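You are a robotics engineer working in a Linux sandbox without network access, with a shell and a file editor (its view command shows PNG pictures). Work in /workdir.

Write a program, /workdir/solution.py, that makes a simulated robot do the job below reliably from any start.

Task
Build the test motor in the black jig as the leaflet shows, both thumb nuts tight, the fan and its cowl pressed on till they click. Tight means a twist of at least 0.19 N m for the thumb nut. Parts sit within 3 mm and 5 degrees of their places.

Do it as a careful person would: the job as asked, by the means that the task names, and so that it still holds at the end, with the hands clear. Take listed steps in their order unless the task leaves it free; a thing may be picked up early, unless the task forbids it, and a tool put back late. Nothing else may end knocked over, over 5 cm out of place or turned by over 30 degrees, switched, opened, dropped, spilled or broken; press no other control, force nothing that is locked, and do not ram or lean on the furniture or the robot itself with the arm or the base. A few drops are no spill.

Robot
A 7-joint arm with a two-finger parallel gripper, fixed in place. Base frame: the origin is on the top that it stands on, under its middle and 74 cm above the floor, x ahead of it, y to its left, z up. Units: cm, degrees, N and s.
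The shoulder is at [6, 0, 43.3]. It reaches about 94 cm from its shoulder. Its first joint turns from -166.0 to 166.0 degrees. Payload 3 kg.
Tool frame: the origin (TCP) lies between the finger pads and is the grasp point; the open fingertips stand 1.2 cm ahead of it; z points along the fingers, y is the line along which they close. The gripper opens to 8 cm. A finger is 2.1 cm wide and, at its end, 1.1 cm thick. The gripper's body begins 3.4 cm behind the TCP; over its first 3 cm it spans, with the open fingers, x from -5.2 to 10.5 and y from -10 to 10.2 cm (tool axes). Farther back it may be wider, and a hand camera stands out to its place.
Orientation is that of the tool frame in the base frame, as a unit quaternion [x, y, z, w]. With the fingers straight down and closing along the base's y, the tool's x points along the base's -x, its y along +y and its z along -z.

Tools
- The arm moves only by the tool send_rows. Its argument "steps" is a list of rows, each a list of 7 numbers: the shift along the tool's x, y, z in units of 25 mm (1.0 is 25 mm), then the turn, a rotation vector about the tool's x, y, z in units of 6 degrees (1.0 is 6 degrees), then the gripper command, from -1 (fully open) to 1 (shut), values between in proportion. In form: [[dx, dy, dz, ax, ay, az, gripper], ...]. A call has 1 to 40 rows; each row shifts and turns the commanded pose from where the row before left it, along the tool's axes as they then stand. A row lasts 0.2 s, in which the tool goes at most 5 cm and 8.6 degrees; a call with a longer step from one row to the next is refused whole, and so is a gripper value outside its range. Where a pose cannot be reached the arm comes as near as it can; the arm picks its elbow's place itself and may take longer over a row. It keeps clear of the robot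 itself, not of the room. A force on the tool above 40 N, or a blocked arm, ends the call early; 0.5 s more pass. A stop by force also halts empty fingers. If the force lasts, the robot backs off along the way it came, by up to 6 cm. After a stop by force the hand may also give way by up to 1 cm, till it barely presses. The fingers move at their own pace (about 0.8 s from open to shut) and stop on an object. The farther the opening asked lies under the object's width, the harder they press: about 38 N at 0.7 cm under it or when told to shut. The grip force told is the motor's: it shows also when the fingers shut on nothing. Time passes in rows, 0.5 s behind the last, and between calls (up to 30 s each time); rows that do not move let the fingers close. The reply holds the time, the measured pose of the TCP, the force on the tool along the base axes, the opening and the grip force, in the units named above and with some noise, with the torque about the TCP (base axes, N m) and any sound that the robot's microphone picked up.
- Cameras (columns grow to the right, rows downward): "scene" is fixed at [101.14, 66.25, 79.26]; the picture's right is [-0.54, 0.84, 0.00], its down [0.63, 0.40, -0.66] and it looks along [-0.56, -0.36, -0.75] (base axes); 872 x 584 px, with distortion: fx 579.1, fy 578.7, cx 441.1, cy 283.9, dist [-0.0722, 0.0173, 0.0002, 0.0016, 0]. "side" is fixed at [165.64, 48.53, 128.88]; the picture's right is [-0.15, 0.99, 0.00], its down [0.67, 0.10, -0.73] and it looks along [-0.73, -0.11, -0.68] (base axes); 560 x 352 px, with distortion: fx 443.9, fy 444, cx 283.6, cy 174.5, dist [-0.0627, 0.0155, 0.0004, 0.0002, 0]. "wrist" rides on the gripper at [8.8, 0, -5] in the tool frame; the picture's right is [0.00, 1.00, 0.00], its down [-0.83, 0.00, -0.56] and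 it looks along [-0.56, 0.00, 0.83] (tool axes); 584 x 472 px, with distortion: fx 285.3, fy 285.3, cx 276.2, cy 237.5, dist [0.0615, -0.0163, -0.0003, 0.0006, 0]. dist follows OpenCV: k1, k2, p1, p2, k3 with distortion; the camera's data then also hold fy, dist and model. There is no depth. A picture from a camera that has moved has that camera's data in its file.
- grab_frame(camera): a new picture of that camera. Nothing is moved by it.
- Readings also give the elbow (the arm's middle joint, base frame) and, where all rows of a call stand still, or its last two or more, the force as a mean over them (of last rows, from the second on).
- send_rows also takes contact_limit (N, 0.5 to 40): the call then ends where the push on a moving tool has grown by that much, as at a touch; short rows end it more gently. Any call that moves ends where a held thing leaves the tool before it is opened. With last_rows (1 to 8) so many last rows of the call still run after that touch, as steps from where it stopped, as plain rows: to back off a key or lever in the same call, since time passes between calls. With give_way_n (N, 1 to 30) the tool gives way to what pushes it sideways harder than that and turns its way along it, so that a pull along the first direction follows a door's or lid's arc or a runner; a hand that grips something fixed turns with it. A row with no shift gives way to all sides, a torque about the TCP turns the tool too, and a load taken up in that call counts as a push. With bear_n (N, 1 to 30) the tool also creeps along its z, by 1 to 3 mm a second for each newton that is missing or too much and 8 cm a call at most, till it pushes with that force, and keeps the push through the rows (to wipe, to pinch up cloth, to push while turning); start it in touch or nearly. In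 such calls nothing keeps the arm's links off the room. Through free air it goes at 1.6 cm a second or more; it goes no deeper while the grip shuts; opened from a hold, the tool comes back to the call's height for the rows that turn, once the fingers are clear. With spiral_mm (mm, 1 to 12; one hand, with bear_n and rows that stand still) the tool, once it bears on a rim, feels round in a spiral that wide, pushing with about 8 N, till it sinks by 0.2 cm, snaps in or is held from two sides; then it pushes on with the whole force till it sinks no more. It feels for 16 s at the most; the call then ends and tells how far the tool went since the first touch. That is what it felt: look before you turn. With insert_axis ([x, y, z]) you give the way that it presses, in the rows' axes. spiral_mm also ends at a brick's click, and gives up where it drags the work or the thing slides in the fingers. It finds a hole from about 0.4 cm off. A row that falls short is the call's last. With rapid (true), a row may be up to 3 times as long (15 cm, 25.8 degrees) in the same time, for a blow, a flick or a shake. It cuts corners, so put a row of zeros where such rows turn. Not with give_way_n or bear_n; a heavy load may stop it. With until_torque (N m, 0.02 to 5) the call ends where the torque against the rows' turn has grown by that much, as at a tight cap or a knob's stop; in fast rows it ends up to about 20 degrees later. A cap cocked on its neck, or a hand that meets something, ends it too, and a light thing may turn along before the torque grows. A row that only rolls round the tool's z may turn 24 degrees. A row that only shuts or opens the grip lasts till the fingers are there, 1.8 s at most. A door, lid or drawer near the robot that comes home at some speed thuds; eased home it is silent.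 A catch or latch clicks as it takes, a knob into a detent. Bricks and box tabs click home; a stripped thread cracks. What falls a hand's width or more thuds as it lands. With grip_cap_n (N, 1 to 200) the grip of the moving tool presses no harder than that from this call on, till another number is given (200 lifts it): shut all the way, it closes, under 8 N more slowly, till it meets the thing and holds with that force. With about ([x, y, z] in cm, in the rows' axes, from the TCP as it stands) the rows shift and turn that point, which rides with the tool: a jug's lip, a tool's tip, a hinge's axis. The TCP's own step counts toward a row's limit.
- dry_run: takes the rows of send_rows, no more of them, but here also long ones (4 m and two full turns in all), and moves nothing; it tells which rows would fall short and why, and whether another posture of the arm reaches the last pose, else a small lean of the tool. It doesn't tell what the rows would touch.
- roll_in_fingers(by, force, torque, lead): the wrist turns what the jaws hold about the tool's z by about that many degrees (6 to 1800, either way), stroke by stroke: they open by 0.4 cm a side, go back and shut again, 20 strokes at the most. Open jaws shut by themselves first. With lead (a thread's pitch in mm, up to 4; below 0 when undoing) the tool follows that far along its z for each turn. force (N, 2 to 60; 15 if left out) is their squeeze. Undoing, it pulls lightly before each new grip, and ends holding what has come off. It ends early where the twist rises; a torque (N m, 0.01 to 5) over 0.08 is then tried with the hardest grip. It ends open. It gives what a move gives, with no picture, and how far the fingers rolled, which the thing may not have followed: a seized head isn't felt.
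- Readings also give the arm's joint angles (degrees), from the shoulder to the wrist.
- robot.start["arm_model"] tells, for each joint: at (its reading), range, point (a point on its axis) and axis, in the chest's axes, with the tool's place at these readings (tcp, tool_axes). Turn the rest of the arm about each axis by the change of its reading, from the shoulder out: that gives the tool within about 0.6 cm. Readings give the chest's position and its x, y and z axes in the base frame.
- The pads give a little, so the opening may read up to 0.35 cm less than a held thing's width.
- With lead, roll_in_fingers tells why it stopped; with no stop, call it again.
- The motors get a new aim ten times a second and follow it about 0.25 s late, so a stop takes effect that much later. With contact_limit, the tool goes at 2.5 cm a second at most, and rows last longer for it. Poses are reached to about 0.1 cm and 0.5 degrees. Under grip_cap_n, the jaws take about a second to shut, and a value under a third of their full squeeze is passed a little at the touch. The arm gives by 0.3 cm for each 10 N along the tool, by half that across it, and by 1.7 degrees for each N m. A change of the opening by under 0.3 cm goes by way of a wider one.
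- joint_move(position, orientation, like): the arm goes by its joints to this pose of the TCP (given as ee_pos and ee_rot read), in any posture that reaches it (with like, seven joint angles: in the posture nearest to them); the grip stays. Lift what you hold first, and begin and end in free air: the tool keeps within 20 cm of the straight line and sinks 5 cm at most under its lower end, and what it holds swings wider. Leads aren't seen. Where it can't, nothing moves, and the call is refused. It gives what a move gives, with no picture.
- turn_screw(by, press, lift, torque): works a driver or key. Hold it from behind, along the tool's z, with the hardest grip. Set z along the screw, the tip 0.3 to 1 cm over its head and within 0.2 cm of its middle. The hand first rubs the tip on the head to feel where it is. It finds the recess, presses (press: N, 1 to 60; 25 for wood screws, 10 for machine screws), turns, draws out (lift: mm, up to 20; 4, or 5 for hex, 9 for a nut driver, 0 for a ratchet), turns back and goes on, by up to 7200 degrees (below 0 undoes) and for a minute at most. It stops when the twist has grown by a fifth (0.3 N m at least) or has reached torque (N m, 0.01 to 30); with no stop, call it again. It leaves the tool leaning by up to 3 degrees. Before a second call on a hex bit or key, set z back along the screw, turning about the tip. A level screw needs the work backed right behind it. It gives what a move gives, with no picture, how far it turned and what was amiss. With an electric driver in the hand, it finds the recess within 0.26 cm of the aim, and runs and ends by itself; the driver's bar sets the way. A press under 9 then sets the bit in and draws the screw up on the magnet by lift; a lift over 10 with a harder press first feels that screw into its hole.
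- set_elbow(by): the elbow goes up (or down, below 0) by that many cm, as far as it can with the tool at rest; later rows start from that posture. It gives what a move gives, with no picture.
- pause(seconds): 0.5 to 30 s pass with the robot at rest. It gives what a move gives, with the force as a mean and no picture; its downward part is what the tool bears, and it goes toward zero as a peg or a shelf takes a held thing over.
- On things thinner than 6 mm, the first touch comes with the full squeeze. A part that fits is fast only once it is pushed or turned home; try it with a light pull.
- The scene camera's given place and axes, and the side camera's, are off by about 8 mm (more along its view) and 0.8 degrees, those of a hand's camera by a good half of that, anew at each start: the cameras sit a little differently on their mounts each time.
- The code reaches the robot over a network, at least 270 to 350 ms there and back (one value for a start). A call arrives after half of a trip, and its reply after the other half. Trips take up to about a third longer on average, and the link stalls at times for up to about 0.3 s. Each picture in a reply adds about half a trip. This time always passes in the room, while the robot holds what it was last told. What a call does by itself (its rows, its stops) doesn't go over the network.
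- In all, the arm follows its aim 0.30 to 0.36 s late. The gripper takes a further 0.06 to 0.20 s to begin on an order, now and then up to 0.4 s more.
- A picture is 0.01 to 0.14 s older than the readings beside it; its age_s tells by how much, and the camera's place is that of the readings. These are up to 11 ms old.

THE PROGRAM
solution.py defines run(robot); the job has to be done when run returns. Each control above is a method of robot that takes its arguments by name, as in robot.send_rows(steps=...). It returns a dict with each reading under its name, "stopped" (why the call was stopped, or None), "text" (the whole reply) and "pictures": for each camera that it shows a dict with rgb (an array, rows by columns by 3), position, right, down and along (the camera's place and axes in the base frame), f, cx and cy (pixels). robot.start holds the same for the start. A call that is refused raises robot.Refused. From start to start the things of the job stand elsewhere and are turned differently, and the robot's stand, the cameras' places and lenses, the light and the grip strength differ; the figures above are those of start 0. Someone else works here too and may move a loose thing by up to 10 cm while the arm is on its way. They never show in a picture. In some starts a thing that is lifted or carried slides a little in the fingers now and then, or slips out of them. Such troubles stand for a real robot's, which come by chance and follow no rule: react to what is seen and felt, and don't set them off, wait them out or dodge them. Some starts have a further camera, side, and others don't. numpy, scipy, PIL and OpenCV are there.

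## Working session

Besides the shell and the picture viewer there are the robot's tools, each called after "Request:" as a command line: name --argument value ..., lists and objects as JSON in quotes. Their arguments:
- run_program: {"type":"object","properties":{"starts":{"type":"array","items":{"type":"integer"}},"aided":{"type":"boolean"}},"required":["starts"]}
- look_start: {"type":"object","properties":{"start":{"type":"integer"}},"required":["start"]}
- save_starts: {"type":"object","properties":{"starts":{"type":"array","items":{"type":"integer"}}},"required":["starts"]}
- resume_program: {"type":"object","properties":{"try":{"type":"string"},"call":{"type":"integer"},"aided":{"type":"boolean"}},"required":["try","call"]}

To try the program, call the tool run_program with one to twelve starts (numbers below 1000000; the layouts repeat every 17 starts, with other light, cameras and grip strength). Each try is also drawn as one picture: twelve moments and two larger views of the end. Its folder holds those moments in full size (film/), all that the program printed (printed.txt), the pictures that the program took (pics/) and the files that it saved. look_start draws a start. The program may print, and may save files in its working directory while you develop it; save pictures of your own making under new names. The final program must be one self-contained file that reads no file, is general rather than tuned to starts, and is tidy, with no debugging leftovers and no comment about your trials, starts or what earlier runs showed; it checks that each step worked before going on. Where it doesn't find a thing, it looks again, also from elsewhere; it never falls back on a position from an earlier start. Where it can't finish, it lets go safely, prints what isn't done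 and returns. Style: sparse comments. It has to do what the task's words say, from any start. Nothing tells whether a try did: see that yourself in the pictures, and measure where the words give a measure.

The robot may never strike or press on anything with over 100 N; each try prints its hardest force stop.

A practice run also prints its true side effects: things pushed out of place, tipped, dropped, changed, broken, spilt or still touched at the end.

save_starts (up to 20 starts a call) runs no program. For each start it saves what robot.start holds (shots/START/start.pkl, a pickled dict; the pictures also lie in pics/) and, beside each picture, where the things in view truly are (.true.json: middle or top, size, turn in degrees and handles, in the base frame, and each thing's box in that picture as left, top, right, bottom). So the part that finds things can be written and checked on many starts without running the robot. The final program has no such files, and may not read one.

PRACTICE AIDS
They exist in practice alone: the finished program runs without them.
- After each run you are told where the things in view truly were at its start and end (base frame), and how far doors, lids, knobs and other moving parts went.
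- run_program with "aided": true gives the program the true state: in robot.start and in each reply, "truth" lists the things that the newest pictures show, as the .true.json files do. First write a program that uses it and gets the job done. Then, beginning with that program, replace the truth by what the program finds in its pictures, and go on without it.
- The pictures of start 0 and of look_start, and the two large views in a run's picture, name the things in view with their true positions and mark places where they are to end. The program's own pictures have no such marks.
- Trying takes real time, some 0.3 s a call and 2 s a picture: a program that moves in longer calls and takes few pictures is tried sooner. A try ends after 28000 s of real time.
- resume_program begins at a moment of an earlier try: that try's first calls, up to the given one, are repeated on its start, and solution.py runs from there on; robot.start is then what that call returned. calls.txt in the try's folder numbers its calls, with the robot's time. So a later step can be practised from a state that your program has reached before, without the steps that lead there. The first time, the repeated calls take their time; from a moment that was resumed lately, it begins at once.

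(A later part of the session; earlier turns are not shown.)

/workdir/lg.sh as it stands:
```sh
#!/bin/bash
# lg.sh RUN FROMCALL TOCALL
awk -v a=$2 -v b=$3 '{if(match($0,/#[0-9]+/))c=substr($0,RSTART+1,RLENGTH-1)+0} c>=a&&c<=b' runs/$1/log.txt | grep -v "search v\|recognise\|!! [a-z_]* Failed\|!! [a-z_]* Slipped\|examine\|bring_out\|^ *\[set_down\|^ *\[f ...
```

```bash
cd /workdir; cat dev.py; cat src/x_dev.py; cat t51.py; cat p10.py | head -80
```

```text
import pickle,glob,json,time,os
for _f in ('a_base','b_see','b_shapes','b_fit','b_find','c_kin','d_room','e_plan','f_sight','g_job'):exec(open(f'/workdir/src/{_f}.py').read())
from mont import mont
np.set_printoptions(precision=3,suppress=True,linewidth=170)
NOM=frame((8.6,0,-5.07),np.array([[0,1,0],[-.8266,0,-.5628],[-.5628,0,.8266]]).T)
def nudge(T,x):return T@frame(x[:3],turn(x[3:6]))
def loadv(f,mount=NOM):
    d=pickle.load(open(f,'rb'));v=View(d['pic']);v.rgb=d['pic']['rgb'];v.hand=d['pose'];v.given=v.pose;v.pose=v.hand@mount;v.truth=d.get('truth');v.name=os.path.basename(f)[:-4]
    for s in(1,-1):
        F=finger_points(d['w']);F=F[F[:,1]*s>0];F=np.vstack([F,F-(0,0,2)])
        cv2.fillConvexPoly(v.free,cv2.convexHull(v.project(carry(v.hand,F)).astype(np.int32)),0)
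    v.free=cv2.erode(v.free,np.ones((13,13)))
    return v
def over(v,P,size=420,c=None,r=None):
    u=v.project(P)
    if c is None: c=(u.max(0)+u.min(0))/2;r=(u.max(0)-u.min(0)).max()/2*1.15
    s=size/2/r
    im=cv2.warpAffine(np.ascontiguousarray(v.rgb[...,::-1]),np.array([[-s,0,size/2+s*c[0]],[0,-s,size/2+s*c[1]]]),(size,size),flags=cv2.INTER_CUBIC)
    im=(255*(im/255)**.7).astype(np.uint8)
    for w in (c-u)*s+size/2: cv2.circle(im,(int(w[0]*16),int(w[1]*16)),14,(255,0,255),-1,cv2.LINE_AA,4)
    return im

def rundir(s):return glob.glob(f'/workdir/runs/01[67]_start{s}')[0]
def truth(s):return json.load(open(f'/workdir/shots/{s}/pics/000_scene.true.json'))['things']
NAMES=['front shield','bearing','stator','rotor','bearing','housing','rear shield','nut','nut','fan','cowl']
LAY=[s for s in range(17) if s!=15]
def bench(s,J):
    c=np.array([t['centre'] for t in truth(s)[:11]]);return J@upright(0,0,0,180*(carry(inverse(J),c)[:,1].mean()<0))

LONG={'front shield':'front end shield','bearing':'ball bearing','stator':'wound stator','rotor':'motor rotor','housing':'housing ring','rear shield':'rear end shield','nut':'thumb nut','fan':'cooling fan','cowl':'fan cowl'}
def loadr(run,n):
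    f=f'/workdir/runs/{run}/v{n:03d}.pkl';d=pickle.load(open(f,'rb'))
    v=loadv(f,d['mount']) if d['camera']=='wrist' else View(d['pic']);v.d=d;v.rgb=d['pic']['rgb'];v.truth=d['truth'];v.things=[Thing(*t) for t in d['things']];v.name=f'{run}/{n}'
    return v
def truepose(v,kind,near):
    t=min([t for t in v.truth if t['name']==LONG[kind]],key=lambda t:norm(vec(*t['centre'])-near))
    return upright(*t['centre'][:2],(t['foot_top_z'][0]+t['centre'][2]-SHAPES[kind].height/2)/2,t['yaw'])
def outl(v,kind,P,size=420,**k):
    S=SHAPES[kind];return over(v,carry(P,S.outline(carry(inverse(P),v.eye[None])[0])[:,:3]),size,**k)
def jobfrom(run,n):
    import geo
    v=loadr(run,n)
    class R:pass
    r=R();r.start={**geo.start(0),**pickle.load(open('/workdir/armstart.pkl','rb'))}
    j=Job(r);a=j.arm;a.things[:]=v.things;j.parts=v.things[:11];B=[t for t in v.things if t.kind=='jig'][0].pose
    j.sight.jig=[t for t in v.things if t.kind.startswith('jig')];j.sight.unseen=[t for t in v.things if t.kind=='unseen'][0];j.sight.leaflet=[t for t in v.things if t.kind=='leaflet room'][0]
    j.sight.stand=[t for t in v.things if t.kind=='stand'][0];j.base=j.sight.bench=a.bench=B;j.sight.mount=v.d['mount'];a.pose=a.measured=v.d['pose'];a.joints=v.d.get('joints',a.posture(a.pose));a.width=v.d['w']
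    j.motor=sorted([p for p in j.parts if not p.loose],key=lambda p:p.kind!='front shield')
    if v.d['held']:j.part=[p for p in j.parts if p.pose is None][0];j.taken=v.d['held'][1];j.hold(j.taken);j.width=a.width
    return j,v


import pickle,builtins,os,re,time,traceback,functools
np.set_printoptions(precision=2,suppress=True,linewidth=200)
_log=open('log.txt','w') if os.path.basename(os.getcwd())!='workdir' else None
_D=dict(n=0,truth=[],job=None,depth=0,t=time.time())
def log(*a):builtins.print(' '*_D['depth']+' '.join(str(x) for x in a),file=_log,flush=True)
_NAME={'front shield':'front end shield','bearing':'ball bearing','stator':'wound stator','rotor':'motor rotor','housing':'housing ring','rear shield':'rear end shield','nut':'thumb nut','fan':'cooling fan','cowl':'fan cowl'}
def _true(kind,c):
    T=[t for t in _D['truth'] if t['name']==_NAME.get(kind)]
    if not T:return '-'
    t=min(T,key=lambda t:norm(vec(*t['centre'])-c));return f"true-est {vec(*t['centre'])-c} foot {t.get('foot_top_z')} tilt {t.get('tilt')} yaw {t['yaw']}"
def _p(P):return 'None' if P is None else f'{P[:3,3]} yaw {heading(P[:3,0]):.1f} tilt {tilt_of(P):.1f}'
def _d(A,B):
    D=inverse(A)@B;return f'{D[:3,3]} {rotvec(D[:3,:3]).round(1)}'
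class _Robot:
    def __init__(self,r):self.r=r;self.start=r.start;self.Refused=r.Refused;self.calls=0
    def __getattr__(self,name):
        def call(**k):
            try:d=getattr(self.r,name)(**k)
            except self.Refused as e:log('!! refused',name,e,_D['job'].arm.joints.round(),vec(*k.get('like',[])).round(),k.get('position'));raise
            self.calls+=1
            if name=='grab_frame':_D['truth']=d.get('truth') or [];_D['pic']=d['pictures'][k['camera']];return d
            extra=[l[:260] for l in d['text'].split('\n') if not re.match('clock|ee_|contact_f|mean f|torque|grip|joint|elbow|chest|stopped|pict|$',l)]
            pass
            opts={a:b for a,b in k.items() if a not in('steps','position','orientation','like','insert_axis')}
            if extra or d['stopped'] or name=='roll_in_fingers' or 'bear_n' in k or 'until_torque' in k:log(f"#{self.calls} {d['clock']:.0f}s",name,*opts.values(),vec(*d['ee_pos']),'F',vec(*d['contact_force']),*(['T',d['torque'][2],'J',vec(*d['joint angles'])[[2,4,5,6]].round()] if 'torque' in str(k) else []),'w',d['grip_width'],re.sub('the force on the tool changed by.*|; the commanded.*','',d['stopped'] or '')[:110],*extra)
            return d
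        return call
def _wrap(cls,name,before=None,after=None):
    f=getattr(cls,name)
    @functools.wraps(f)
    def g(self,*a,**k):
        if before:log(f"[{name}] #{_D['robot'].calls}",before(self,*a,**k));_D['depth']+=1
        try:r=f(self,*a,**k)
        except Failed as e:
            if before:log('!!',name,type(e).__name__,e)
            raise
        finally:_D['depth']-=bool(before)
        if after:
            m=after(self,r,*a,**k)
            if m:log(name,m)
        return r
    setattr(cls,name,g)
def _snapped(self,v,camera='wrist'):
    _D['n']+=1;v.n=_D['n'];job=_D['job']
    pickle.dump(dict(pic=_D['pic'],pose=self.arm.pose,joints=self.arm.joints,mount=self.mount,w=self.arm.width,truth=_D['truth'],camera=camera,held=job.part and (job.part.kind,job.held),things=[(t.kind,t.pose,t.loose) for t in self.things]),open(f'v{v.n:03d}.pkl','wb'))
_wrap(Sight,'snap',after=_snapped)
_wrap(Sight,'calibrate',after=lambda s,r,v:f'{_p(s.bench)} mount {s.mount[:3,3]} views {len(v)}')
_wrap(Sight,'explore',lambda s:'',lambda s,r:f'leaflet {_p(inverse(s.bench)@s.leaflet.pose)} '+' '.join(f'{t.kind}{t.pose[:2,3].round(1)}' for t in s.things if t.loose and t.pose is not None))
def _rec(s,r,p,v):
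    if r[0]<.15 or norm(r[1][:3,3]-p.pose[:3,3])>.25 or p is _D.get('target'):return f'v{v.n} {p.kind} merit {r[0]:.2f} moved {r[1][:2,3]-p.pose[:2,3]} '+_true(p.kind,carry(r[1],UP[None]*p.shape.height/2)[0])
_wrap(Sight,'recognise',after=_rec)
_wrap(Sight,'find_again',lambda s,p,*a,**k:p.kind,lambda s,r,p,*a,**k:_p(p.pose)+' '+_true(p.kind,p.middle))
_wrap(Sight,'in_hand',after=lambda s,r,p,h,*a:f"v{_D['n']} sup {r[1]:.2f} change(tool) {(r[0]-h)[:3,3]} {rotvec(r[0][:3,:3]@h[:3,:3].T).round(1)} w {s.arm.width} est yaw {heading((s.arm.pose@r[0])[:3,0]):.0f} tilt {tilt_of(s.arm.pose@r[0]):.0f} "+_true(p.kind,carry(s.arm.pose@r[0],UP[None]*p.shape.height/2)[0]))
def _pick(s,p,g=None):_D['target']=p;return f'{p.kind} {_p(p.pose)} any {not g}'
_wrap(Job,'take',after=lambda s,r,p,re:f'{re.grip[:3]} {re.grip[5:]} gap {re.gap:.2f}')
_wrap(Job,'plan_set_down',after=lambda s,r,*a:f'{_p(r.pose@s.held)} lean {180-tilt_of(r.pose):.0f} gap {r.gap:.2f}')
_wrap(Job,'pick',_pick,lambda s,r,*a:f'{r} w {s.arm.width} lean {180-tilt_of(s.arm.pose):.0f}')
for _n in('set_down','mount','fetch','tighten','unscrew','rake','bring_out','prepare','inspect'):
    if hasattr(Job,_n):_wrap(Job,_n,lambda s,*a,**k:' '.join(str(getattr(x,'kind',x if type(x) in(str,int) else ''))for x in a)+f" {time.time()-_D['t']:.0f}s real")
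_fit=fit
def fit(shape,pose,views,slack,*a,**k):
    r=_fit(shape,pose,views,slack,*a,**k)
    if traceback.extract_stack(limit=2)[0].name in('inspect','in_seat'):
        kind=[n for n in SHAPES if SHAPES[n] is shape][0];log(f'v{views[0].n} fit sup {r[1]:.2f}',(r[0]-pose)[:3,3],f'tilt {tilt_of(r[0]):.1f}',_true(kind,carry(r[0],UP[None]*shape.height/2)[0]))
    return r
_wrap(Job,'insert',after=lambda s,r,st,g,*a:f'{r} height {s.arm.measured[2,3]-g[2,3]:.2f} off {s.arm.measured[:2,3]-g[:2,3]}')
def print(*a):log('PRINT',*a)
_search=search
def search(shape,*a,**k):
    r=_search(shape,*a,**k)
    if 'hunt' in[f.name for f in traceback.extract_stack(limit=7)] and r[0]>.03:log(f'search v{_D["n"]} merit {r[0]:.2f}',_p(r[1]))
    return r
_wrap(Sight,'examine',after=lambda s,r,t,*a:f'{t.kind} v{_D["n"]} merit {r.merit:.2f} {_p(r.pose)}')
_add=Job.persist
def _persist(self,action,*a):
    pickle.dump(dict(things=[(t.kind,t.pose,t.loose,t.shape.rest) for t in self.arm.things],motor=[self.parts.index(p) for p in self.motor],mount=self.sight.mount,bench=self.sight.bench,base=self.base,pose=self.arm.pose,opening=self.arm.opening,model={k:v for k,v in self.arm.robot.start.items() if k in('arm_model','chest position')}),open(f'state{_D["robot"].calls}.pkl','wb'))
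    if a and a[0].kind==_D.get('stop'):raise Failed('stopped for development')
    return _add(self,action,*a)
Job.persist=_persist
_init=Job.__init__
def _new(self,robot):_D['job']=self;_init(self,robot)
Job.__init__=_new
_run=run
def run(robot):
    _D['robot']=_Robot(robot)
    try:_run(_D['robot'])
    except Exception:log(traceback.format_exc());raise
    log('END',_D['robot'].calls,'calls',f"{time.time()-_D['t']:.0f}s real")
from dev import *
job,v=jobfrom('029_start76',25);a=job.arm;job.part=[p for p in job.parts if p.pose is None][0];job.width=5.7
print(a.joints,a.pose[:3,3],job.part.kind)
r=job.plan_set_down(EAR_GRIP._replace(lean=-52));g=raised(r.pose,2);q=a.posture(g);print(g[:3,3],q)
R=a.route(g,q,[]);print([(p[:3,3],q) for p,q in R])
prev=a.joints
for p,q in R:
    sw=np.linspace(prev,q,11);T=a.kinematics.forward(sw)[0];prev=q
    for t,c in zip(T,a.clearance(sw)):print(t[:3,3],round(heading((t@job.held)[:3,0])),round(180-tilt_of(t),1),c.round(2))
w=loadr('029_start76',26);print(w.d['joints'],w.d['pose'][:3,3])
from edit import *
between('d_room','        enough = min(2.0, self.clearance','        def cost(route):','''        ends = vec(self.joints, joints)
        end_gaps = self.clearance(ends) - 0.15
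        if end_gaps[1] < -0.3:
            raise Failed("there is no room for the arm at its goal")

        @lru_cache(None)
        def leg(first, second):
            """By how much a leg's gap exceeds the 2 cm wanted of it, or the less that its tight ends allow."""
            sweep = np.linspace(first, second, int(abs(vec(*second) - first).max() / 2) + 2)
            gap, away = self.clearance(sweep), norm(sweep[:, None] - ends)
            if (gap < (end_gaps + 0.03 * away).min(1).clip(max=0.3)).any() or second in barred and first == tuple(self.joints):
                return -np.inf
            strays = inside_bench(self.bench, self.kinematics.forward(sweep)[0][:, :3, 3]).min() < inside
            return min((gap - (end_gaps + 0.08 * away).min(1).clip(max=2)).min(), -1.5 if strays else 0)

''')
sub('d_room','best, best_gap = None, min(enough, 0.3)','best, best_gap = None, -9','if best_gap > enough:','if best_gap > 0:')
sub('g_job','''                reach = self.plan_release(place @ upright(0, 0, 0, yaw) @ rest, (), 1.5, [0] if tilt else None)
                if room(reach) > best_gap:
                    later.pose = place @ upright(0, 0, 0, yaw) @ settled
                    gap = min(reach.gap, max(''','''                place = place @ upright(0, 0, 0, yaw)
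                space = gaps(self.arm.obstacles(), carry(place @ rest, part.shape.lines[:, :3])).min() - 0.6
                reach = space > best_gap and self.plan_release(place @ rest, (), 1.5, [0] if tilt else None)
                if room(reach) > best_gap:
                    later.pose = place @ settled
                    gap = min(space, reach.gap, max(''')
sub('e_plan','((9, 2), (9, 0), (6, 0), (3, 0), (0, 0))]','((9, 2), (6, 1.7), (3, 1.4), (0, 1.1), (0, 0))]','poses = [*way_in[:2], start, end,','poses = [way_in[0], *way_in[-2:], end,')
sub('g_job','''        above, outside, beside, *stroke = sweep.poses
        arm.travel(above, sweep.joints)''','''        outside, beside, *stroke = sweep.poses
        arm.travel(outside, sweep.joints)''','''        arm.jump(outside)
''','','''            arm.slide(above)
''','')
```

```bash
cd /workdir; ./lg.sh 030_start87 395 423 | head -60; echo ======; ./lg.sh 030_start94 60 108 | head -80
```

```text
 in_hand v93 sup 0.65 [-0.12 0.17 0.03] [-0.2 1.3 -0. ] w 2.42 est yaw 10 tilt 1 true-est [-0.18 -0.13 0.04]  tilt 0 yaw 68.0
 [pick] #410 fan [23.54 7.29 0. ] yaw 0.0 tilt 0.0 any True
PRINT Trying again: there is no clear way for the arm.
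PRINT Trying again: there is no clear way for the arm.
PRINT Trying again: there is no clear way for the arm.
PRINT Trying again: there is no clear way for the arm.
PRINT Trying again: there is no clear way for the arm.
PRINT Trying again: there is no clear way for the arm.
PRINT Not done: fan, cowl (there is no clear way for the arm).
END 423 calls
======
 [pick] #68 bearing [88.28 1.55 0. ] yaw 0.0 tilt 0.0 any False
 take (0, 1.45, 2.6) (-52, 0, 0) gap 2.35
 pick True w 2.47 lean 52
[mount] #78 bearing 
 in_hand v28 sup 0.60 [0.01 0.09 0.02] [ 0. 0. -0.] w 2.47 est yaw 90 tilt 0 true-est [ 0.11 0.01 -0.09]  tilt 0 yaw 6.0
 insert False height 0.61 off [-0.1 -0.03]
 in_hand v29 sup 0.61 [-0.01 0.02 -0.01] [-0. 0. 0.] w 2.47 est yaw 90 tilt 0 true-est [ 0.14 -0.02 -0.1 ]  tilt 1 yaw 7.0
 in_hand v30 sup 0.63 [-0.01 0. -0.01] [0. 0. 0.] w 2.47 est yaw 90 tilt 0 true-est [ 0.16 -0.09 -0.13]  tilt 2 yaw 8.0
 insert True height 0.38 off [-0.33 0.07]
PRINT Trying again: the bearing does not sit in its place.
PRINT Trying again: the hand cannot get at the bearing.
PRINT Trying again: the hand cannot get at the bearing.
PRINT Trying again: the hand cannot get at the bearing.
PRINT Trying again: the hand cannot get at the bearing.
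PRINT Trying again: the hand cannot get at the bearing.
PRINT Not done: bearing, stator, rotor, bearing, housing, rear shield, nut, nut, fan, cowl (the hand cannot get at the bearing).
END 108 calls
```

```bash
cd /workdir; sed -n '/\[mount\] #78/,$p' runs/030_start94/log.txt | head -30 | cut -c1-250; echo =====; grep -n "mount\]" runs/030_start110/log.txt; sed -n '/\[mount\] #1[34]/,$p' runs/030_start110/log.txt | head -30 | cut -c1-250; echo ====; sed -n '/\[pick\] #410/,$p' runs/030_start87/log.txt | head -30 | cut -c1-250
```

```text
[mount] #78 bearing  241s real
 in_hand v28 sup 0.60 change(tool) [0.01 0.09 0.02] [ 0.  0. -0.] w 2.47 est yaw 90 tilt 0 true-est [ 0.11  0.01 -0.09] foot [13.5, 14.7] tilt 0 yaw 6.0
 #85 192s send_rows 4 [50.06 -3.69  6.29] F [-0.4  1.1  0. ] w 2.47 stopped in row 4: 
 #86 194s send_rows 7 [50.06 -3.7   6.28] F [-0.3  0.2 -0.7] w 2.47 stopped in row 3: 
 insert False height 0.61 off [-0.1  -0.03]
 in_hand v29 sup 0.61 change(tool) [-0.01  0.02 -0.01] [-0.  0.  0.] w 2.47 est yaw 90 tilt 0 true-est [ 0.14 -0.02 -0.1 ] foot [13.5, 14.8] tilt 1 yaw 7.0
 #93 210s send_rows 4 [50.08 -3.68  6.31] F [-0.6  1.1  0.3] w 2.47 stopped in row 4: 
 #94 212s send_rows 7 [50.05 -3.66  6.27] F [-0.9  0.9 -0.5] w 2.47 stopped in row 3: 
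 #95 221s send_rows 8 4 [49.85 -3.62  6.05] F [ 1.2 -0.3  0.3] w 2.47 stopped in row 3: it sank and bears again, or is held from two sides the tool went since the first touch: [-0.25, 0.03, -0.23]
 #96 222s send_rows 4 [49.85 -3.61  6.05] F [0.4 0.4 0.4] w 2.47 stopped in row 2: 
 in_hand v30 sup 0.63 change(tool) [-0.01  0.   -0.01] [0. 0. 0.] w 2.47 est yaw 90 tilt 0 true-est [ 0.16 -0.09 -0.13] foot [3.9, 5.3] tilt 2 yaw 8.0
 insert True height 0.38 off [-0.33  0.07]
[inspect] #99 bearing  287s real
 v31 fit sup 0.65 [-0.13  0.07 -0.61] tilt 2.9 true-est [-0.02 -0.07  0.66] foot [3.8, 5.0] tilt 0 yaw 8.0
 !! inspect Failed the bearing does not sit in its place
PRINT Trying again: the bearing does not sit in its place.
[fetch] #107 bearing  296s real
 [bring_out] #107 bearing  298s real
  !! bring_out Failed the hand cannot get at the bearing
 !! fetch Failed the hand cannot get at the bearing
PRINT Trying again: the hand cannot get at the bearing.
[fetch] #107 bearing  381s real
 [bring_out] #107 bearing  383s real
  !! bring_out Failed the hand cannot get at the bearing
 !! fetch Failed the hand cannot get at the bearing
PRINT Trying again: the hand cannot get at the bearing.
[fetch] #107 bearing  450s real
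 [bring_out] #107 bearing  451s real
  !! bring_out Failed the hand cannot get at the bearing
 !! fetch Failed the hand cannot get at the bearing
=====
55:[mount] #115 front shield  379s real
68:[mount] #146 bearing  425s real
[mount] #146 bearing  425s real
 in_hand v45 sup 0.35 change(tool) [-0.01 -0.01 -0.02] [ 0.  0. -0.] w 2.46 est yaw 90 tilt 0 true-est [-0.04 -0.18 -0.1 ] foot [13.5, 14.8] tilt 0 yaw -52.0
 #156 375s send_rows 4 [49.96  6.36  5.9 ] F [ 0.  -0.4  0.6] w 2.41 stopped in row 6: 
 insert True height 0.24 off [-0.07  0.03]
[inspect] #158 bearing  451s real
 v46 fit sup 0.78 [-0.04 -0.03 -0.39] tilt 2.0 true-est [-0.01 -0.11  0.44] foot [3.8, 5.0] tilt 0 yaw -51.0
 !! inspect Failed the bearing does not sit in its place
PRINT Trying again: the bearing does not sit in its place.
[fetch] #166 bearing  459s real
 [bring_out] #166 bearing  460s real
  !! bring_out Failed the hand cannot get at the bearing
 !! fetch Failed the hand cannot get at the bearing
PRINT Trying again: the hand cannot get at the bearing.
[fetch] #166 bearing  555s real
 [bring_out] #166 bearing  555s real
  !! bring_out Failed the hand cannot get at the bearing
 !! fetch Failed the hand cannot get at the bearing
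PRINT Trying again: the hand cannot get at the bearing.
[fetch] #166 bearing  625s real
 [bring_out] #166 bearing  626s real
  !! bring_out Failed the hand cannot get at the bearing
 !! fetch Failed the hand cannot get at the bearing
PRINT Trying again: the hand cannot get at the bearing.
[fetch] #166 bearing  689s real
 [bring_out] #166 bearing  691s real
  !! bring_out Failed the hand cannot get at the bearing
 !! fetch Failed the hand cannot get at the bearing
PRINT Trying again: the hand cannot get at the bearing.
[fetch] #166 bearing  762s real
 [bring_out] #166 bearing  763s real
====
  [pick] #410 fan [23.54  7.29  0.  ] yaw 0.0 tilt 0.0 any True
   recognise v94 fan merit 0.66 moved [ 0.01 -0.15] true-est [-0.05  0.06  0.  ] foot [0.0, 2.0] tilt 0 yaw 152.0
   recognise v95 fan merit 0.29 moved [-0.14 -0.08] true-est [0.09 0.14 0.  ] foot [0.0, 2.0] tilt 0 yaw 152.0
   #419 1220s send_rows 5 [23.39  7.15  2.37] F [0.5 0.7 0.6] w 3.1 stopped in row 6: 
   [find_again] #421 fan
    !! find_again Failed there is no clear way for the arm
   !! pick Failed there is no clear way for the arm
  !! bring_out Failed there is no clear way for the arm
 !! fetch Failed there is no clear way for the arm
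PRINT Trying again: there is no clear way for the arm.
[find_again] #421 fan
 !! find_again Failed there is no clear way for the arm
PRINT Trying again: there is no clear way for the arm.
[find_again] #421 fan
 !! find_again Failed there is no clear way for the arm
PRINT Trying again: there is no clear way for the arm.
[find_again] #421 fan
 !! find_again Failed there is no clear way for the arm
PRINT Trying again: there is no clear way for the arm.
[find_again] #421 fan
 !! find_again Failed there is no clear way for the arm
PRINT Trying again: there is no clear way for the arm.
[find_again] #421 fan
 !! find_again Failed there is no clear way for the arm
PRINT Trying again: there is no clear way for the arm.
[find_again] #421 fan
 !! find_again Failed there is no clear way for the arm
PRINT Not done: fan, cowl (there is no clear way for the arm).
END 423 calls 1437s real
```

```bash
cd /workdir; ls runs/030_start94/v*.pkl | tail -4; sed -n '97,110p' runs/030_start94/calls.txt | cut -c1-200; ls runs/030_start110/v*.pkl | tail -4; sed -n '156,170p' runs/030_start110/calls.txt | cut -c1-200; grep -h -A1 "\[inspect\] .*bearing" runs/02[6-9]*/log.txt runs/030*/log.txt | grep fit | cut -c1-120
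```

```text
runs/030_start94/v030.pkl
runs/030_start94/v031.pkl
runs/030_start94/v032.pkl
runs/030_start94/v033.pkl
97 222.4 s grab_frame
98 224.7 s send_rows
99 227.7 s send_rows
100 229.5 s send_rows
101 230.7 s joint_move
102 231.2 s grab_frame
103 233.2 s joint_move
104 236.3 s joint_move
105 236.7 s grab_frame
106 239.6 s joint_move
107 239.9 s grab_frame
108 272.0 s joint_move
runs/030_start110/v045.pkl
runs/030_start110/v046.pkl
runs/030_start110/v047.pkl
runs/030_start110/v048.pkl
156 374.7 s send_rows
157 377.1 s send_rows
158 380.1 s send_rows
159 381.9 s send_rows
160 383.3 s joint_move
161 383.6 s grab_frame
162 385.5 s joint_move
163 388.4 s joint_move
164 388.8 s grab_frame
165 391.7 s joint_move
166 392.0 s grab_frame
167 424.3 s joint_move
 v45 fit sup 0.70 [-0.04  0.12 -0.21] tilt 5.7 true-est [ 0.02 -0.03  0.26] foot [3.8, 5.0] tilt 0 yaw 79.0
 v67 fit sup 0.79 [-0.    0.04 -0.13] tilt 1.5 true-est [0.03 0.04 0.08] foot [9.2, 10.4] tilt 0 yaw 78.0
 v40 fit sup 0.87 [ 0.08 -0.05 -0.13] tilt 1.3 true-est [-0.06 -0.03  0.18] foot [3.8, 5.0] tilt 0 yaw 169.0
 v62 fit sup 0.76 [ 0.04 -0.03 -0.06] tilt 1.2 true-est [-0.02  0.05  0.01] foot [9.2, 10.4] tilt 0 yaw -70.0
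 v76 fit sup 0.70 [-0.05  0.07 -0.04] tilt 3.6 true-est [ 0.1  -0.06  0.09] foot [3.8, 5.0] tilt 0 yaw -30.0
 v156 fit sup 0.69 [ 0.22  0.11 -0.19] tilt 1.6 true-est [-0.03 -0.09  0.14] foot [9.2, 10.4] tilt 0 yaw -86.0
 v50 fit sup 0.82 [ 0.04  0.04 -0.03] tilt 2.2 true-est [ 0.01 -0.01  0.08] foot [3.8, 5.0] tilt 0 yaw 150.0
 v69 fit sup 0.78 [ 0.08  0.02 -0.17] tilt 1.3 true-est [ 0.01 -0.01  0.12] foot [9.2, 10.4] tilt 0 yaw -170.0
 v59 fit sup 0.84 [-0.01  0.11 -0.14] tilt 3.3 true-est [ 0.05 -0.05  0.19] foot [3.8, 5.0] tilt 0 yaw 154.0
 v81 fit sup 0.61 [ 0.01  0.05 -0.15] tilt 1.2 true-est [0.06 0.08 0.1 ] foot [9.2, 10.4] tilt 0 yaw -121.0
 v45 fit sup 0.77 [-0.   -0.13 -0.02] tilt 4.5 true-est [-0.01 -0.02  0.07] foot [3.8, 5.0] tilt 0 yaw -89.0
 v37 fit sup 0.78 [ 0.05  0.02 -0.08] tilt 2.0 true-est [ 0.01 -0.05  0.13] foot [3.8, 5.0] tilt 0 yaw -73.0
 v59 fit sup 0.79 [ 0.04 -0.01 -0.11] tilt 1.4 true-est [ 0.03 -0.02  0.06] foot [9.2, 10.4] tilt 0 yaw 99.0
 v29 fit sup 0.77 [-0.02 -0.04 -0.04] tilt 3.4 true-est [0.06 0.01 0.09] foot [3.8, 5.0] tilt 0 yaw 97.0
 v47 fit sup 0.71 [-0.05  0.01  0.08] tilt 1.7 true-est [ 0.01  0.06 -0.13] foot [9.2, 10.4] tilt 0 yaw -106.0
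 v59 fit sup 0.80 [-0.01  0.06  0.01] tilt 3.6 true-est [ 0.07 -0.01  0.04] foot [3.8, 5.0] tilt 0 yaw -32.0
 v85 fit sup 0.73 [-0.02  0.07 -0.13] tilt 1.5 true-est [-0.01 -0.03  0.08] foot [9.2, 10.4] tilt 0 yaw -142.0
 v33 fit sup 0.75 [ 0.11  0.05 -0.12] tilt 4.4 true-est [-0.03 -0.03  0.17] foot [3.8, 5.0] tilt 0 yaw -71.0
 v51 fit sup 0.66 [0.01 0.01 0.08] tilt 2.6 true-est [-0.02  0.09 -0.13] foot [9.2, 10.4] tilt 0 yaw -85.0
 v54 fit sup 0.79 [-0.06  0.11  0.06] tilt 3.8 true-est [ 0.03 -0.06 -0.01] foot [3.8, 5.0] tilt 0 yaw 85.0
 v93 fit sup 0.73 [ 0.03 -0.03 -0.08] tilt 2.2 true-est [-0.01 -0.07  0.03] foot [9.2, 10.4] tilt 0 yaw -105.0
 v30 fit sup 0.80 [-0.04  0.03 -0.05] tilt 2.8 true-est [-0.04  0.01  0.1 ] foot [3.8, 5.0] tilt 0 yaw -150.0
 v56 fit sup 0.64 [ 0.1  -0.05 -0.12] tilt 2.5 true-est [-0.03  0.07  0.07] foot [9.2, 10.4] tilt 0 yaw 138.0
 v29 fit sup 0.74 [ 0.01 -0.   -0.11] tilt 2.6 true-est [0.06 0.01 0.17] foot [3.8, 5.0] tilt 0 yaw 71.0
 v51 fit sup 0.63 [-0.   -0.02 -0.05] tilt 1.8 true-est [0.08 0.04 0.  ] foot [9.2, 10.4] tilt 0 yaw 35.0
 v29 fit sup 0.77 [-0.08 -0.12 -0.01] tilt 3.8 true-est [-0.    0.05  0.06] foot [3.8, 5.0] tilt 0 yaw 97.0
 v52 fit sup 0.78 [ 0.01 -0.07 -0.14] tilt 1.5 true-est [0.02 0.02 0.09] foot [9.2, 10.4] tilt 0 yaw -30.0
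 v29 fit sup 0.67 [-0.02  0.03 -0.04] tilt 0.5 true-est [0.05 0.06 0.09] foot [3.8, 5.0] tilt 0 yaw 92.0
 v53 fit sup 0.71 [ 0.04 -0.01 -0.2 ] tilt 0.3 true-est [-0.    0.01  0.15] foot [9.2, 10.4] tilt 0 yaw 158.0
 v29 fit sup 0.74 [-0.02  0.04 -0.16] tilt 2.8 true-est [ 0.06 -0.08  0.21] foot [3.8, 5.0] tilt 0 yaw -120.0
 v47 fit sup 0.63 [ 0.15  0.04 -0.31] tilt 2.2 true-est [-0.09 -0.12  0.26] foot [9.2, 10.4] tilt 0 yaw -154.0
 v36 fit sup 0.74 [-0.04  0.02 -0.02] tilt 3.4 true-est [-0.02 -0.08  0.07] foot [3.8, 5.0] tilt 0 yaw -60.0
 v58 fit sup 0.65 [ 0.05  0.03 -0.01] tilt 1.7 true-est [ 0.04  0.01 -0.04] foot [9.2, 10.4] tilt 0 yaw -80.0
 v81 fit sup 0.86 [ 0.08  0.07 -0.2 ] tilt 2.2 true-est [-0.04 -0.08  0.25] foot [3.8, 5.0] tilt 0 yaw -30.0
 v112 fit sup 0.73 [ 0.04 -0.07 -0.13] tilt 1.8 true-est [-0.08  0.04  0.08] foot [9.2, 10.4] tilt 0 yaw -86.0
 v46 fit sup 0.78 [ 0.    0.01 -0.07] tilt 0.6 true-est [0.01 0.   0.12] foot [3.8, 5.0] tilt 0 yaw 154.0
 v68 fit sup 0.75 [ 0.02  0.06 -0.09] tilt 1.9 true-est [-0.01 -0.02  0.04] foot [9.2, 10.4] tilt 0 yaw -121.0
 v46 fit sup 0.70 [-0.15 -0.05  0.07] tilt 6.1 true-est [ 0.12  0.09 -0.02] foot [3.8, 5.0] tilt 0 yaw -83.0
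 v64 fit sup 0.72 [ 0.03 -0.01 -0.07] tilt 2.2 true-est [0.01 0.04 0.02] foot [9.2, 10.4] tilt 0 yaw -43.0
 v38 fit sup 0.76 [-0.02  0.07 -0.23] tilt 0.6 true-est [-0.02 -0.11  0.28] foot [3.8, 5.0] tilt 0 yaw -73.0
 v60 fit sup 0.67 [-0.    0.03 -0.02] tilt 1.1 true-est [ 0.08  0.01 -0.03] foot [9.2, 10.4] tilt 0 yaw 99.0
 v33 fit sup 0.80 [-0.14  0.04 -0.01] tilt 3.7 true-est [0.03 0.03 0.06] foot [3.8, 5.0] tilt 0 yaw -30.0
 v51 fit sup 0.68 [ 0.06  0.12 -0.13] tilt 3.6 true-est [ 0.   -0.04  0.08] foot [9.2, 10.4] tilt 0 yaw -144.0
 v46 fit sup 0.78 [-0.04 -0.03 -0.39] tilt 2.0 true-est [-0.01 -0.11  0.44] foot [3.8, 5.0] tilt 0 yaw -51.0
 v56 fit sup 0.80 [ 0.02 -0.   -0.21] tilt 1.2 true-est [-0.04  0.02  0.26] foot [3.8, 5.0] tilt 0 yaw 120.0
 v78 fit sup 0.65 [-0.03  0.1  -0.23] tilt 1.5 true-est [ 0.03 -0.07  0.18] foot [9.2, 10.4] tilt 0 yaw -121.0
 v31 fit sup 0.59 [ 0.    0.1  -0.04] tilt 3.3 true-est [ 0.02 -0.11  0.1 ] foot [3.8, 5.0] tilt 0 yaw -124.0
 v49 fit sup 0.63 [ 0.1  -0.01 -0.07] tilt 3.7 true-est [-0.03 -0.06  0.02] foot [9.2, 10.4] tilt 0 yaw -154.0
 v50 fit sup 0.84 [-0.04  0.05 -0.12] tilt 1.9 true-est [-0.02 -0.03  0.17] foot [3.8, 5.0] tilt 0 yaw -30.0
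 v68 fit sup 0.70 [ 0.01  0.04 -0.09] tilt 0.4 true-est [ 0.05 -0.03  0.04] foot [9.2, 10.4] tilt 0 yaw -77.0
 v29 fit sup 0.68 [ 0.   -0.04 -0.08] tilt 2.7 true-est [0.   0.05 0.13] foot [3.8, 5.0] tilt 0 yaw -105.0
 v79 fit sup 0.64 [ 0.2   0.02 -0.01] tilt 4.1 true-est [-0.12  0.07 -0.04] foot [9.2, 10.4] tilt 0 yaw 115.0
 v49 fit sup 0.69 [-0.08  0.11  0.18] tilt 6.3 true-est [ 0.14 -0.11 -0.12] foot [3.8, 5.0] tilt 0 yaw -49.0
 v71 fit sup 0.58 [ 0.16  0.02 -0.08] tilt 2.1 true-est [-0.02 -0.07  0.03] foot [9.2, 10.4] tilt 0 yaw 168.0
 v31 fit sup 0.65 [-0.13  0.07 -0.61] tilt 2.9 true-est [-0.02 -0.07  0.66] foot [3.8, 5.0] tilt 0 yaw 8.0
```

```bash
cd /workdir; cat src/b_see.py src/b_fit.py src/b_find.py
```

```text
# ---------------------------------------------------------------- pictures

# Lowest and highest warmth, greenness and lightness, as logarithms against the mat's.
COLOURS = {
    "mat": ((-0.15, -0.08, -9), (0.15, 0.2, 0.7)),
    "pale": ((0.0, -0.3, -0.6), (0.3, -0.115, 9)),
    "grey": ((-0.15, -0.35, -9), (0.2, -0.1, 9)),
    "dark": ((-0.2, -0.45, -9), (1.5, 0.1, -0.7)),
    "black": ((-0.15, -0.35, -9), (0.2, -0.1, -0.05)),
    "white": ((-0.05, -0.3, 0.25), (0.35, -0.13, 9)),
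    "blue": ((-9, -0.1, -9), (-0.55, 0.4, 9)),
    "yellow": ((0.3, -0.1, -9), (9, 0.6, 9)),
    "copper": ((0.4, -0.3, -9), (9, -0.08, 9)),
    "orange": ((0.3, -9, -9), (9, -0.22, 9)),
}
COLOUR_BLUR = 0.12, 0.045, 0.35
VIVID = "blue", "yellow", "copper", "orange"


def strength(change, brightness):
    return np.clip(change / brightness / 0.12 - 0.3, 0, 1)


class View:
    """A picture with the pose of its camera (x right, y down, z ahead)."""

    def __init__(self, picture):
        self.smooth = cv2.GaussianBlur(np.array(picture["rgb"], np.float32, order="C"), (0, 0), 0.6)
        axes = np.array([picture["right"], picture["down"], picture["along"]], float).T
        self.pose = frame(picture["position"], turn(rotvec(axes)))
        self.focal = vec(picture["f"], picture.get("fy", picture["f"]))
        self.centre = vec(picture["cx"], picture["cy"])
        self.dist = vec(*picture.get("dist", [0] * 5))
        self.size = vec(*self.smooth.shape[1::-1])
        self.free = np.full(self.smooth.shape[:2], 255, np.uint8)
        self.hand = None

    @property
    def eye(self):
        return self.pose[:3, 3]

    def project(self, points, pose=None):
        pose = self.pose if pose is None else pose
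        local = (points - pose[:3, 3]) @ pose[:3, :3]
        x, y = np.moveaxis(np.clip(local[..., :2] / np.maximum(local[..., 2:], 1e-3), -1.7, 1.7), -1, 0)
        k1, k2, p1, p2, k3 = self.dist
        r = x * x + y * y
        bend = 1 + r * (k1 + r * (k2 + r * k3))
        return np.stack([x * bend + 2 * p1 * x * y + p2 * (r + 2 * x * x),
                         y * bend + 2 * p2 * x * y + p1 * (r + 2 * y * y)], -1) * self.focal + self.centre

    def rays(self, pixels):
        lens = vec((self.focal[0], 0, self.centre[0]), (0, self.focal[1], self.centre[1]), (0, 0, 1))
        flat = cv2.undistortPoints(np.array(pixels, float).reshape(-1, 1, 2), lens, self.dist)[:, 0]
        return np.c_[flat, np.ones(len(flat))] @ self.pose[:3, :3].T

    def on_level(self, pixels, height):
        rays = self.rays(pixels)
        return self.eye + rays * (height - self.eye[2]) / rays[:, 2:]

    def shows(self, pixels):
        column, row = np.moveaxis(np.clip(pixels, 0, self.size - 1).astype(int), -1, 0)
        return ((pixels > 3) & (pixels < self.size - 4)).all(-1) & (self.free[row, column] > 0)

    @staticmethod
    def sample(pixels, image):
        count = pixels.size // 2
        grid = np.resize(pixels.astype(np.float32), (count // 256 + 1, 256, 2))
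        values = cv2.remap(image, grid, None, cv2.INTER_LINEAR, borderMode=cv2.BORDER_REPLICATE)
        return values.reshape(-1, *image.shape[2:])[:count].reshape(pixels.shape[:-1] + image.shape[2:])

    @cached_property
    def maps(self):
        """For each colour, how well each pixel fits it, from 0 to 255."""
        red, green, blue = np.moveaxis(np.log(self.smooth + 6), -1, 0)
        tones = np.array([red - blue, green - (red + blue) / 2, (red + green + blue) / 3])
        plain = np.vstack([tones[:, (abs(tones[0]) < 0.3) & (green > 4)].T[::7], (0, 0.2, 4.7)])
        mat = plain[plain[:, 1] >= 0.72 * np.percentile(plain[:, 1], 95)]
        tones -= np.median(mat, 0).astype(np.float32)[:, None, None]
        tones[1] -= 0.12 * np.clip(-1.4 - tones[2], 0, 1)  # the darkest places count as grey
        maps = {}
        for name, limits in COLOURS.items():
            beyond = [np.maximum(low - tone, tone - high) / blur for tone, low, high, blur in zip(tones, *limits, COLOUR_BLUR)]
            maps[name] = np.clip(1 - np.max(beyond, 0), 0, 1)
        change = np.hypot(*(norm(np.gradient(self.smooth, axis=axis)) for axis in (0, 1)))
        edge = cv2.dilate(strength(change, norm(self.smooth) + 25), np.ones((3, 3)))
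        maps.update(edge=edge, metal=np.maximum(edge, 0.8 * maps["pale"]), smooth=1 - 0.6 * edge)
        return {name: (255 * shares).astype(np.uint8) for name, shares in maps.items()}

    def colour(self, name, pixels):
        """How well pixels fit a colour, from 0 to 1."""
        if name.startswith("not "):
            return np.maximum(self.colour("mat", pixels), 1 - self.colour(name[4:], pixels))
        return self.sample(pixels, self.maps[name]) / np.float32(255)

    def heights(self, things):
        """For each pixel, the top of the small things that cover it."""
        tops = np.full(self.free.shape, -1, np.float32)
        blocks = [carry(thing.pose, block) for thing in things if thing.shape.reach < 12 for block in thing.shape.hulls]
        for block in sorted(blocks, key=lambda block: block[:, 2].max()):
            if ((block - self.eye) @ self.pose[:3, 2]).min() > 1:
                cv2.fillConvexPoly(tops, cv2.convexHull(self.project(block).astype(np.int32)), block[:, 2].max())
        return cv2.dilate(tops, np.ones((7, 7)))

    def crossings(self, points, tangents, reach):
        """Scans across an edge at each point: its pixel, its normal, and the change and level of colour on the way."""
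        pixels = self.project(points)
        along = self.project(points + 0.01 * tangents) - pixels
        along /= norm(along)[:, None] + 1e-9
        across = along[:, ::-1] * (-1, 1)
        line = pixels[:, None] + np.arange(-reach - 0.5, reach + 0.6, 0.25)[:, None] * across[:, None]
        colours = sum(self.sample(line + k * along[:, None], self.smooth) for k in (-1, 0, 1)) / 3
        return pixels, across, norm(colours[:, 4:] - colours[:, :-4]), norm(colours[:, 2:-2]) + 25


# ---------------------------------------------------------------- shapes

def ring(radius, z, count=8):
    return np.array([level(angle) * radius + UP * z for angle in np.arange(count) * 360 / count])


def box_gap(points, low, high):
    out = np.maximum(low - points, points - high)
    return norm(np.maximum(out, 0)) + np.minimum(out.max(-1), 0)


class Shape:
    """Tubes (inner and outer radius, foot, top, x), boxes (two corners) and drawn circles (radius, z, x).

    Spots are pairs of a colour and the points where it shows."""

    def __init__(self, tubes=(), boxes=(), circles=(), spots=(), period=0, rest=np.eye(4)):
        self.spots = [(colour, np.vstack(points)) for colour, *points in spots]
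        self.period, self.rest = period, rest
        self.tubes = np.array([(*tube, 0)[:5] for tube in tubes], float).reshape(-1, 5)
        self.boxes = np.array(boxes, float).reshape(-1, 2, 3)
        circles = [(*circle, 0)[:3] for circle in circles]
        for inner, outer, foot, top, x in self.tubes:
            circles += [(r, z, x) for r in (inner, outer) for z in (foot, top) if r > 0]
        lines = []
        for radius, z, x in circles:
            angle = np.linspace(0, 2 * np.pi, int(14 + 14 * radius), endpoint=False)
            cos, sin = np.cos(angle), np.sin(angle)
            lines.append(np.c_[x + radius * cos, radius * sin, 0 * cos + z, -sin, cos, 0 * cos])
        for corners in self.boxes:
            for axis in range(3):
                for side in range(4):
                    start = corners[np.insert([side % 2, side // 2], axis, 0), range(3)]
                    lines.append(self.line(start, np.eye(3)[axis], corners[1, axis] - corners[0, axis]))
        self.lines = np.vstack(lines)
        self.hulls = [np.array(list(product(*corners.T))) for corners in self.boxes]
        self.hulls += [np.vstack([ring(outer, foot), ring(outer, top)]) + (x, 0, 0) for _, outer, foot, top, x in self.tubes]
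        self.radius = norm(self.lines[:, :2]).max()
        self.height = self.lines[:, 2].max()
        self.middle = (self.lines[:, :3].min(0) + self.lines[:, :3].max(0)) / 2
        self.reach = norm(self.lines[:, :3] - self.middle).max()

    @staticmethod
    def line(start, direction, length):
        count = int(length / 0.3)
        steps = (np.arange(count) + 0.5) * length / max(count, 1)
        return np.c_[start + steps[:, None] * direction, np.tile(direction, (count, 1))]

    def blocks(self, eye, points, skin=0.03):
        """Which points it hides from the eye, both in its own frame."""
        ray = points - eye
        ray[abs(ray) < 1e-9] = 1e-9
        hidden = np.zeros(len(points), bool)
        for inner, outer, foot, top, x in self.tubes:
            ends = (vec(foot - skin / 3, top - skin)[:, None] - eye[2]) / ray[:, 2]
            first, last = np.clip(ends.min(0), 0, 1), np.clip(ends.max(0), 0, 1)
            start, flat = eye[:2] - (x, 0), ray[:, :2]
            nearest = np.clip(-flat @ start / (flat ** 2).sum(1), first, last)
            radii = norm(start + np.array([nearest, first, last])[..., None] * flat)
            hidden |= (last > first) & (radii[0] < outer - skin) & (radii[1:].max(0) > inner + skin * (inner > 0))
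        for low, high in self.boxes:
            ends = (np.array([low + skin, high - skin])[:, None] - eye) / ray
            hidden |= np.maximum(ends.min(0).max(1), 0) < np.minimum(ends.max(0).min(1), 1)
        return hidden

    def gap(self, points, hollow=False):
        """The distance of points in its own frame from it, with the tubes taken as solid unless asked."""
        gaps = [box_gap(points, low, high) for low, high in self.boxes]
        for inner, outer, foot, top, x in self.tubes:
            flat = np.stack([np.hypot(points[..., 0] - x, points[..., 1]), points[..., 2]], -1)
            gaps.append(box_gap(flat, (inner * hollow or -outer, foot), (outer, top)))
        return np.min(gaps, 0)

    def outline(self, eye):
        """Points and tangents of the edges that the eye sees, in its own frame."""
        lines = [self.lines]
        for _, outer, foot, top, x in self.tubes:
            towards = eye - (x, 0, 0)
            if norm(towards[:2]) > outer + 0.5:
                spread = np.degrees(np.arccos(outer / norm(towards[:2])))
                lines += [self.line(level(heading(towards) + side * spread) * outer + (x, 0, foot), UP, top - foot)
                          for side in (-1, 1)]
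        lines = np.vstack(lines)
        return lines[~self.blocks(eye, lines[:, :3])]


# ---------------------------------------------------------------- fitting shapes to edges

def nudged(pose, change):
    return pose @ frame(change[:3], turn(change[3:6]))


def behind(things, eye, points):
    hidden = np.zeros(len(points), bool)
    rays = (points - eye) / norm(points - eye)[:, None]
    for thing in things:
        middle = thing.middle - eye
        near = middle @ middle - (rays @ middle) ** 2 < thing.shape.reach ** 2
        if near.any():
            hidden[near] |= thing.shape.blocks(thing.local(eye), thing.local(points[near]))
    return hidden


def visible_edges(shape, pose, view, hidden):
    lines = shape.outline(carry(inverse(pose), view.eye[None])[0])
    points = carry(pose, lines[:, :3])
    return lines[view.shows(view.project(points)) & ~behind(hidden, view.eye, points)]


def nearest_edges(change, brightness, reach):
    """For each scan, how far off its clearest edge lies in pixels, and how clear that is."""
    left, middle, right = change[:, :-2], change[:, 1:-1], change[:, 2:]
    steps = np.arange(-reach + 0.25, reach - 0.2, 0.25)
    middle_peaks = middle * ((middle >= left) & (middle > right))
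    pick = np.arange(len(change)), (middle_peaks / brightness[:, 1:-1] * np.exp(-0.85 * (steps / reach) ** 2)).argmax(1)
    bend = np.minimum(left[pick] - 2 * middle[pick] + right[pick], -1e-6)
    offset = steps[pick[1]] + 0.25 * np.clip(0.5 * (left[pick] - right[pick]) / bend, -1, 1)
    return offset, strength(middle_peaks[pick], brightness[:, 1:-1][pick])


def best_trial(slope, change, brightness, reach):
    """Of many moves within the slack, the one that puts the most points on edges."""
    trials = np.random.default_rng(0).uniform(-1, 1, (min(30 ** len(slope), 3000), len(slope)))
    merit = np.tanh(change / brightness / 0.2)
    merit = np.pad(merit, ((0, 0), (1, 1)), constant_values=merit.mean())
    index = np.clip((trials @ slope + reach) * 4 + 1.5, 0, merit.shape[1] - 1).astype(int)
    return trials[merit[np.arange(len(merit)), index].mean(1).argmax()]


def fit(shape, pose, views, slack, hidden=(), reaches=(12, 3, 2, 1.5), mount_slack=0, rest=None):
    """Moves a shape, within slack along and about the axes it has before rest, till it lies on the pictures' edges.

    Gives the pose, the share of the edges that were found, and the change of the camera on its mount."""
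    rest = shape.rest if rest is None else rest
    scale = np.r_[slack, np.zeros(6) + mount_slack]
    free, cameras = np.flatnonzero(scale), [view.pose for view in views]
    x = np.zeros(12)

    def placed(x):
        return nudged(pose @ inverse(rest), x * scale) @ rest

    def moved(x):
        place, mount = placed(x), nudged(np.eye(4), (x * scale)[6:])
        seen = [view.project(carry(place, lines[:, :3]), camera @ mount) for view, camera, lines in zip(views, cameras, edges)]
        return dot(np.vstack(seen) - pixels, normals)

    for reach in reaches:
        place = placed(x)
        edges = [visible_edges(shape, place, view, hidden) for view in views]
        if sum(map(len, edges)) < 12:
            return pose, 0.0, np.eye(4)
        scans = [view.crossings(carry(place, lines[:, :3]), lines[:, 3:] @ place[:3, :3].T, reach)
                 for view, lines in zip(views, edges)]
        pixels, normals, change, brightness = map(np.vstack, zip(*scans))
        slope = np.array([moved(x + 1e-3 * np.eye(12)[i]) / 1e-3 for i in free])
        offset, weight = nearest_edges(change, brightness, reach)
        if reach > 8:
            x[free] += best_trial(slope, change, brightness, reach)
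            continue
        step = np.zeros(len(free))
        for _ in range(6):
            trust = weight / (1 + ((step @ slope - offset) / (0.25 * reach)) ** 2)
            step = np.linalg.solve(slope * trust @ slope.T + np.eye(len(free)), slope @ (trust * offset) - x[free])
        x[free] += step
        for view, camera in zip(views, cameras):
            view.pose = nudged(camera, (x * scale)[6:])
    support = np.mean(weight * (abs(moved(x) - offset) < 0.8))
    return placed(x), support, nudged(np.eye(4), (x * scale)[6:])


def refit(shape, pose, views, slack, hidden, reaches, rest=None):
    """A fit that also tries starts beyond its slack, for as long as they do better; gives the pose and its support."""
    rest = shape.rest if rest is None else rest
    hops = [sign * 1.4 * hop for hop in np.diag(slack) for sign in (-1, 1) if hop.max() > 0.4]
    best = fit(shape, pose, views, slack, hidden, reaches, rest=rest)
    for bases in ([pose, best[0]], None, None):
        starts = [nudged(base @ inverse(rest), hop) @ rest for hop in hops for base in bases or best[:1]]
        other = max((fit(shape, start, views, slack, hidden, reaches, rest=rest) for start in starts), key=lambda found: found[1])
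        if other[1] < best[1] + 0.05:
            break
        best = other
    return best[:2]


# ---------------------------------------------------------------- searching

def likeness(shape, poses, views, hidden=(), groups=None):
    """For each pose, how well the pictures show the shape's colours there; with three, the worst is left out.

    A dull colour counts for little where a known thing can account for it."""
    middles = carry(poses, shape.spots[0][1].mean(0)[None])[:, 0]
    scores = np.full((len(views), len(poses)), np.nan)
    for score, view in zip(scores, views):
        seen = np.flatnonzero(view.shows(view.project(middles)))
        seen = seen[~behind(hidden, view.eye, middles[seen])]
        score[seen], tops = 1, view.heights(hidden if len(seen) else ())
        for colour, points in shape.spots[:groups]:
            seen = seen[score[seen] > 0.02]
            points = carry(poses[seen], points)
            pixels = view.project(points)
            shares, known = view.colour(colour, pixels), view.sample(pixels, tops) > points[..., 2] - 0.2
            if colour.startswith("not "):
                shares = np.maximum(shares, known)
                shares = 0.3 + np.minimum(shares, np.roll(shares, points.shape[1] // 2, 1))
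            elif colour not in VIVID:
                shares = shares * (1 - 0.65 * known)
            score[seen] *= np.minimum(shares.mean(1), 1)
    count = np.isfinite(scores).sum(0)
    worst = np.where(count > 2, np.nan_to_num(scores, nan=1).min(0, initial=1), 0)
    return (np.nansum(scores, 0) - worst) / (count - (count > 2) + 0.3)


def grid(middle, length, width, step):
    """Places on the bench round a pose."""
    x, y = np.meshgrid(*(np.arange(-side / 2, side / 2 + 1e-6, step) for side in (length, width)))
    return carry(middle, np.c_[x.ravel(), y.ravel(), 0 * x.ravel()])


def spread(places, yaws, rest=np.eye(4)):
    poses = np.tile([upright(0, 0, 0, yaw) @ rest for yaw in yaws], (len(places), 1, 1, 1))
    poses[..., :3, 3] += places[:, None]
    return poses.reshape(-1, 4, 4)


def peaks(poses, scores, count, apart=3.0):
    found = []
    while len(found) < count and len(scores) and scores.max() > 0.05:
        found.append(poses[scores.argmax()])
        others = norm(poses[:, :2, 3] - found[-1][:2, 3]) > apart
        poses, scores = poses[others], scores[others]
    return found


def facing(views, point, hidden=()):
    """The views that show a point, the nearest first."""
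    views = [view for view in views if view.shows(view.project(point)) and not behind(hidden, view.eye, point[None])[0]]
    return sorted(views, key=lambda view: norm(view.eye - point))


Match = namedtuple("Match", "merit pose shape")
NO_MATCH = Match(0.0, None, None)


def best_match(matches):
    """The best of some matches; in doubt a thing is taken to stand."""
    return max(matches, key=lambda match: match.merit and match.merit * (1.3 if tilt_of(match.pose) < 10 else 1), default=NO_MATCH)


def judge(shape, pose, support, views, hidden):
    """A match whose merit counts its edges, its colours and how little it runs into the bench or other things."""
    points = carry(pose, shape.lines[:, :3])
    clash = np.mean(np.minimum(gaps(hidden, points, 1.0, True), points[:, 2] + 0.1) < -0.3)
    return Match(support * likeness(shape, pose[None], views, hidden)[0] * max(1 - 3 * clash, 0), pose, shape)


def search(shape, places, views, hidden=(), count=5, yaws=None):
    """The best match for a shape that rests on one of the places."""
    if yaws is None:
        rough = likeness(shape, spread(places, [0], shape.rest), views, hidden, groups=2)
        places = places[np.argsort(-rough)[:min(1200, (rough > 0.08).sum())]]
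        yaws = np.arange(0, shape.period or 1, 10)
    poses, found = spread(places, yaws, shape.rest), []
    for pose in peaks(poses, likeness(shape, poses, views, hidden), count):
        near = facing(views, carry(pose, shape.middle[None])[0], hidden)[:4]
        pose, support, _ = fit(shape, pose, near, (0.8, 0.8, 0, 0, 0, 8 * (len(yaws) > 1)), hidden, (12, 2, 1.5))
        found.append(judge(shape, pose, support, near, hidden))
    return best_match(found)


def loosened(match, views, hidden, propped):
    """A match after a wider fit; if propped, it may also rise and lean, but only onto another thing."""
    shape = match.shape
    centred = shifted(shape.rest, -carry(shape.rest, shape.middle[None])[0])
    turns = 9 * ((abs(shape.rest[:3, 2]) < 0.99) | bool(len(shape.boxes)))
    slack = vec(0.7, 0.7, 0.7, *turns) * (1, 1, propped, propped, propped, 1)
    pose, support = refit(shape, match.pose, views, slack, hidden, (24, 10, 3, 2, 1.5), centred)
    if propped and gaps(hidden, carry(pose, shape.lines[:, :3])).min() > 0.5:
        return NO_MATCH
    return judge(shape, pose, support, views, hidden)
```

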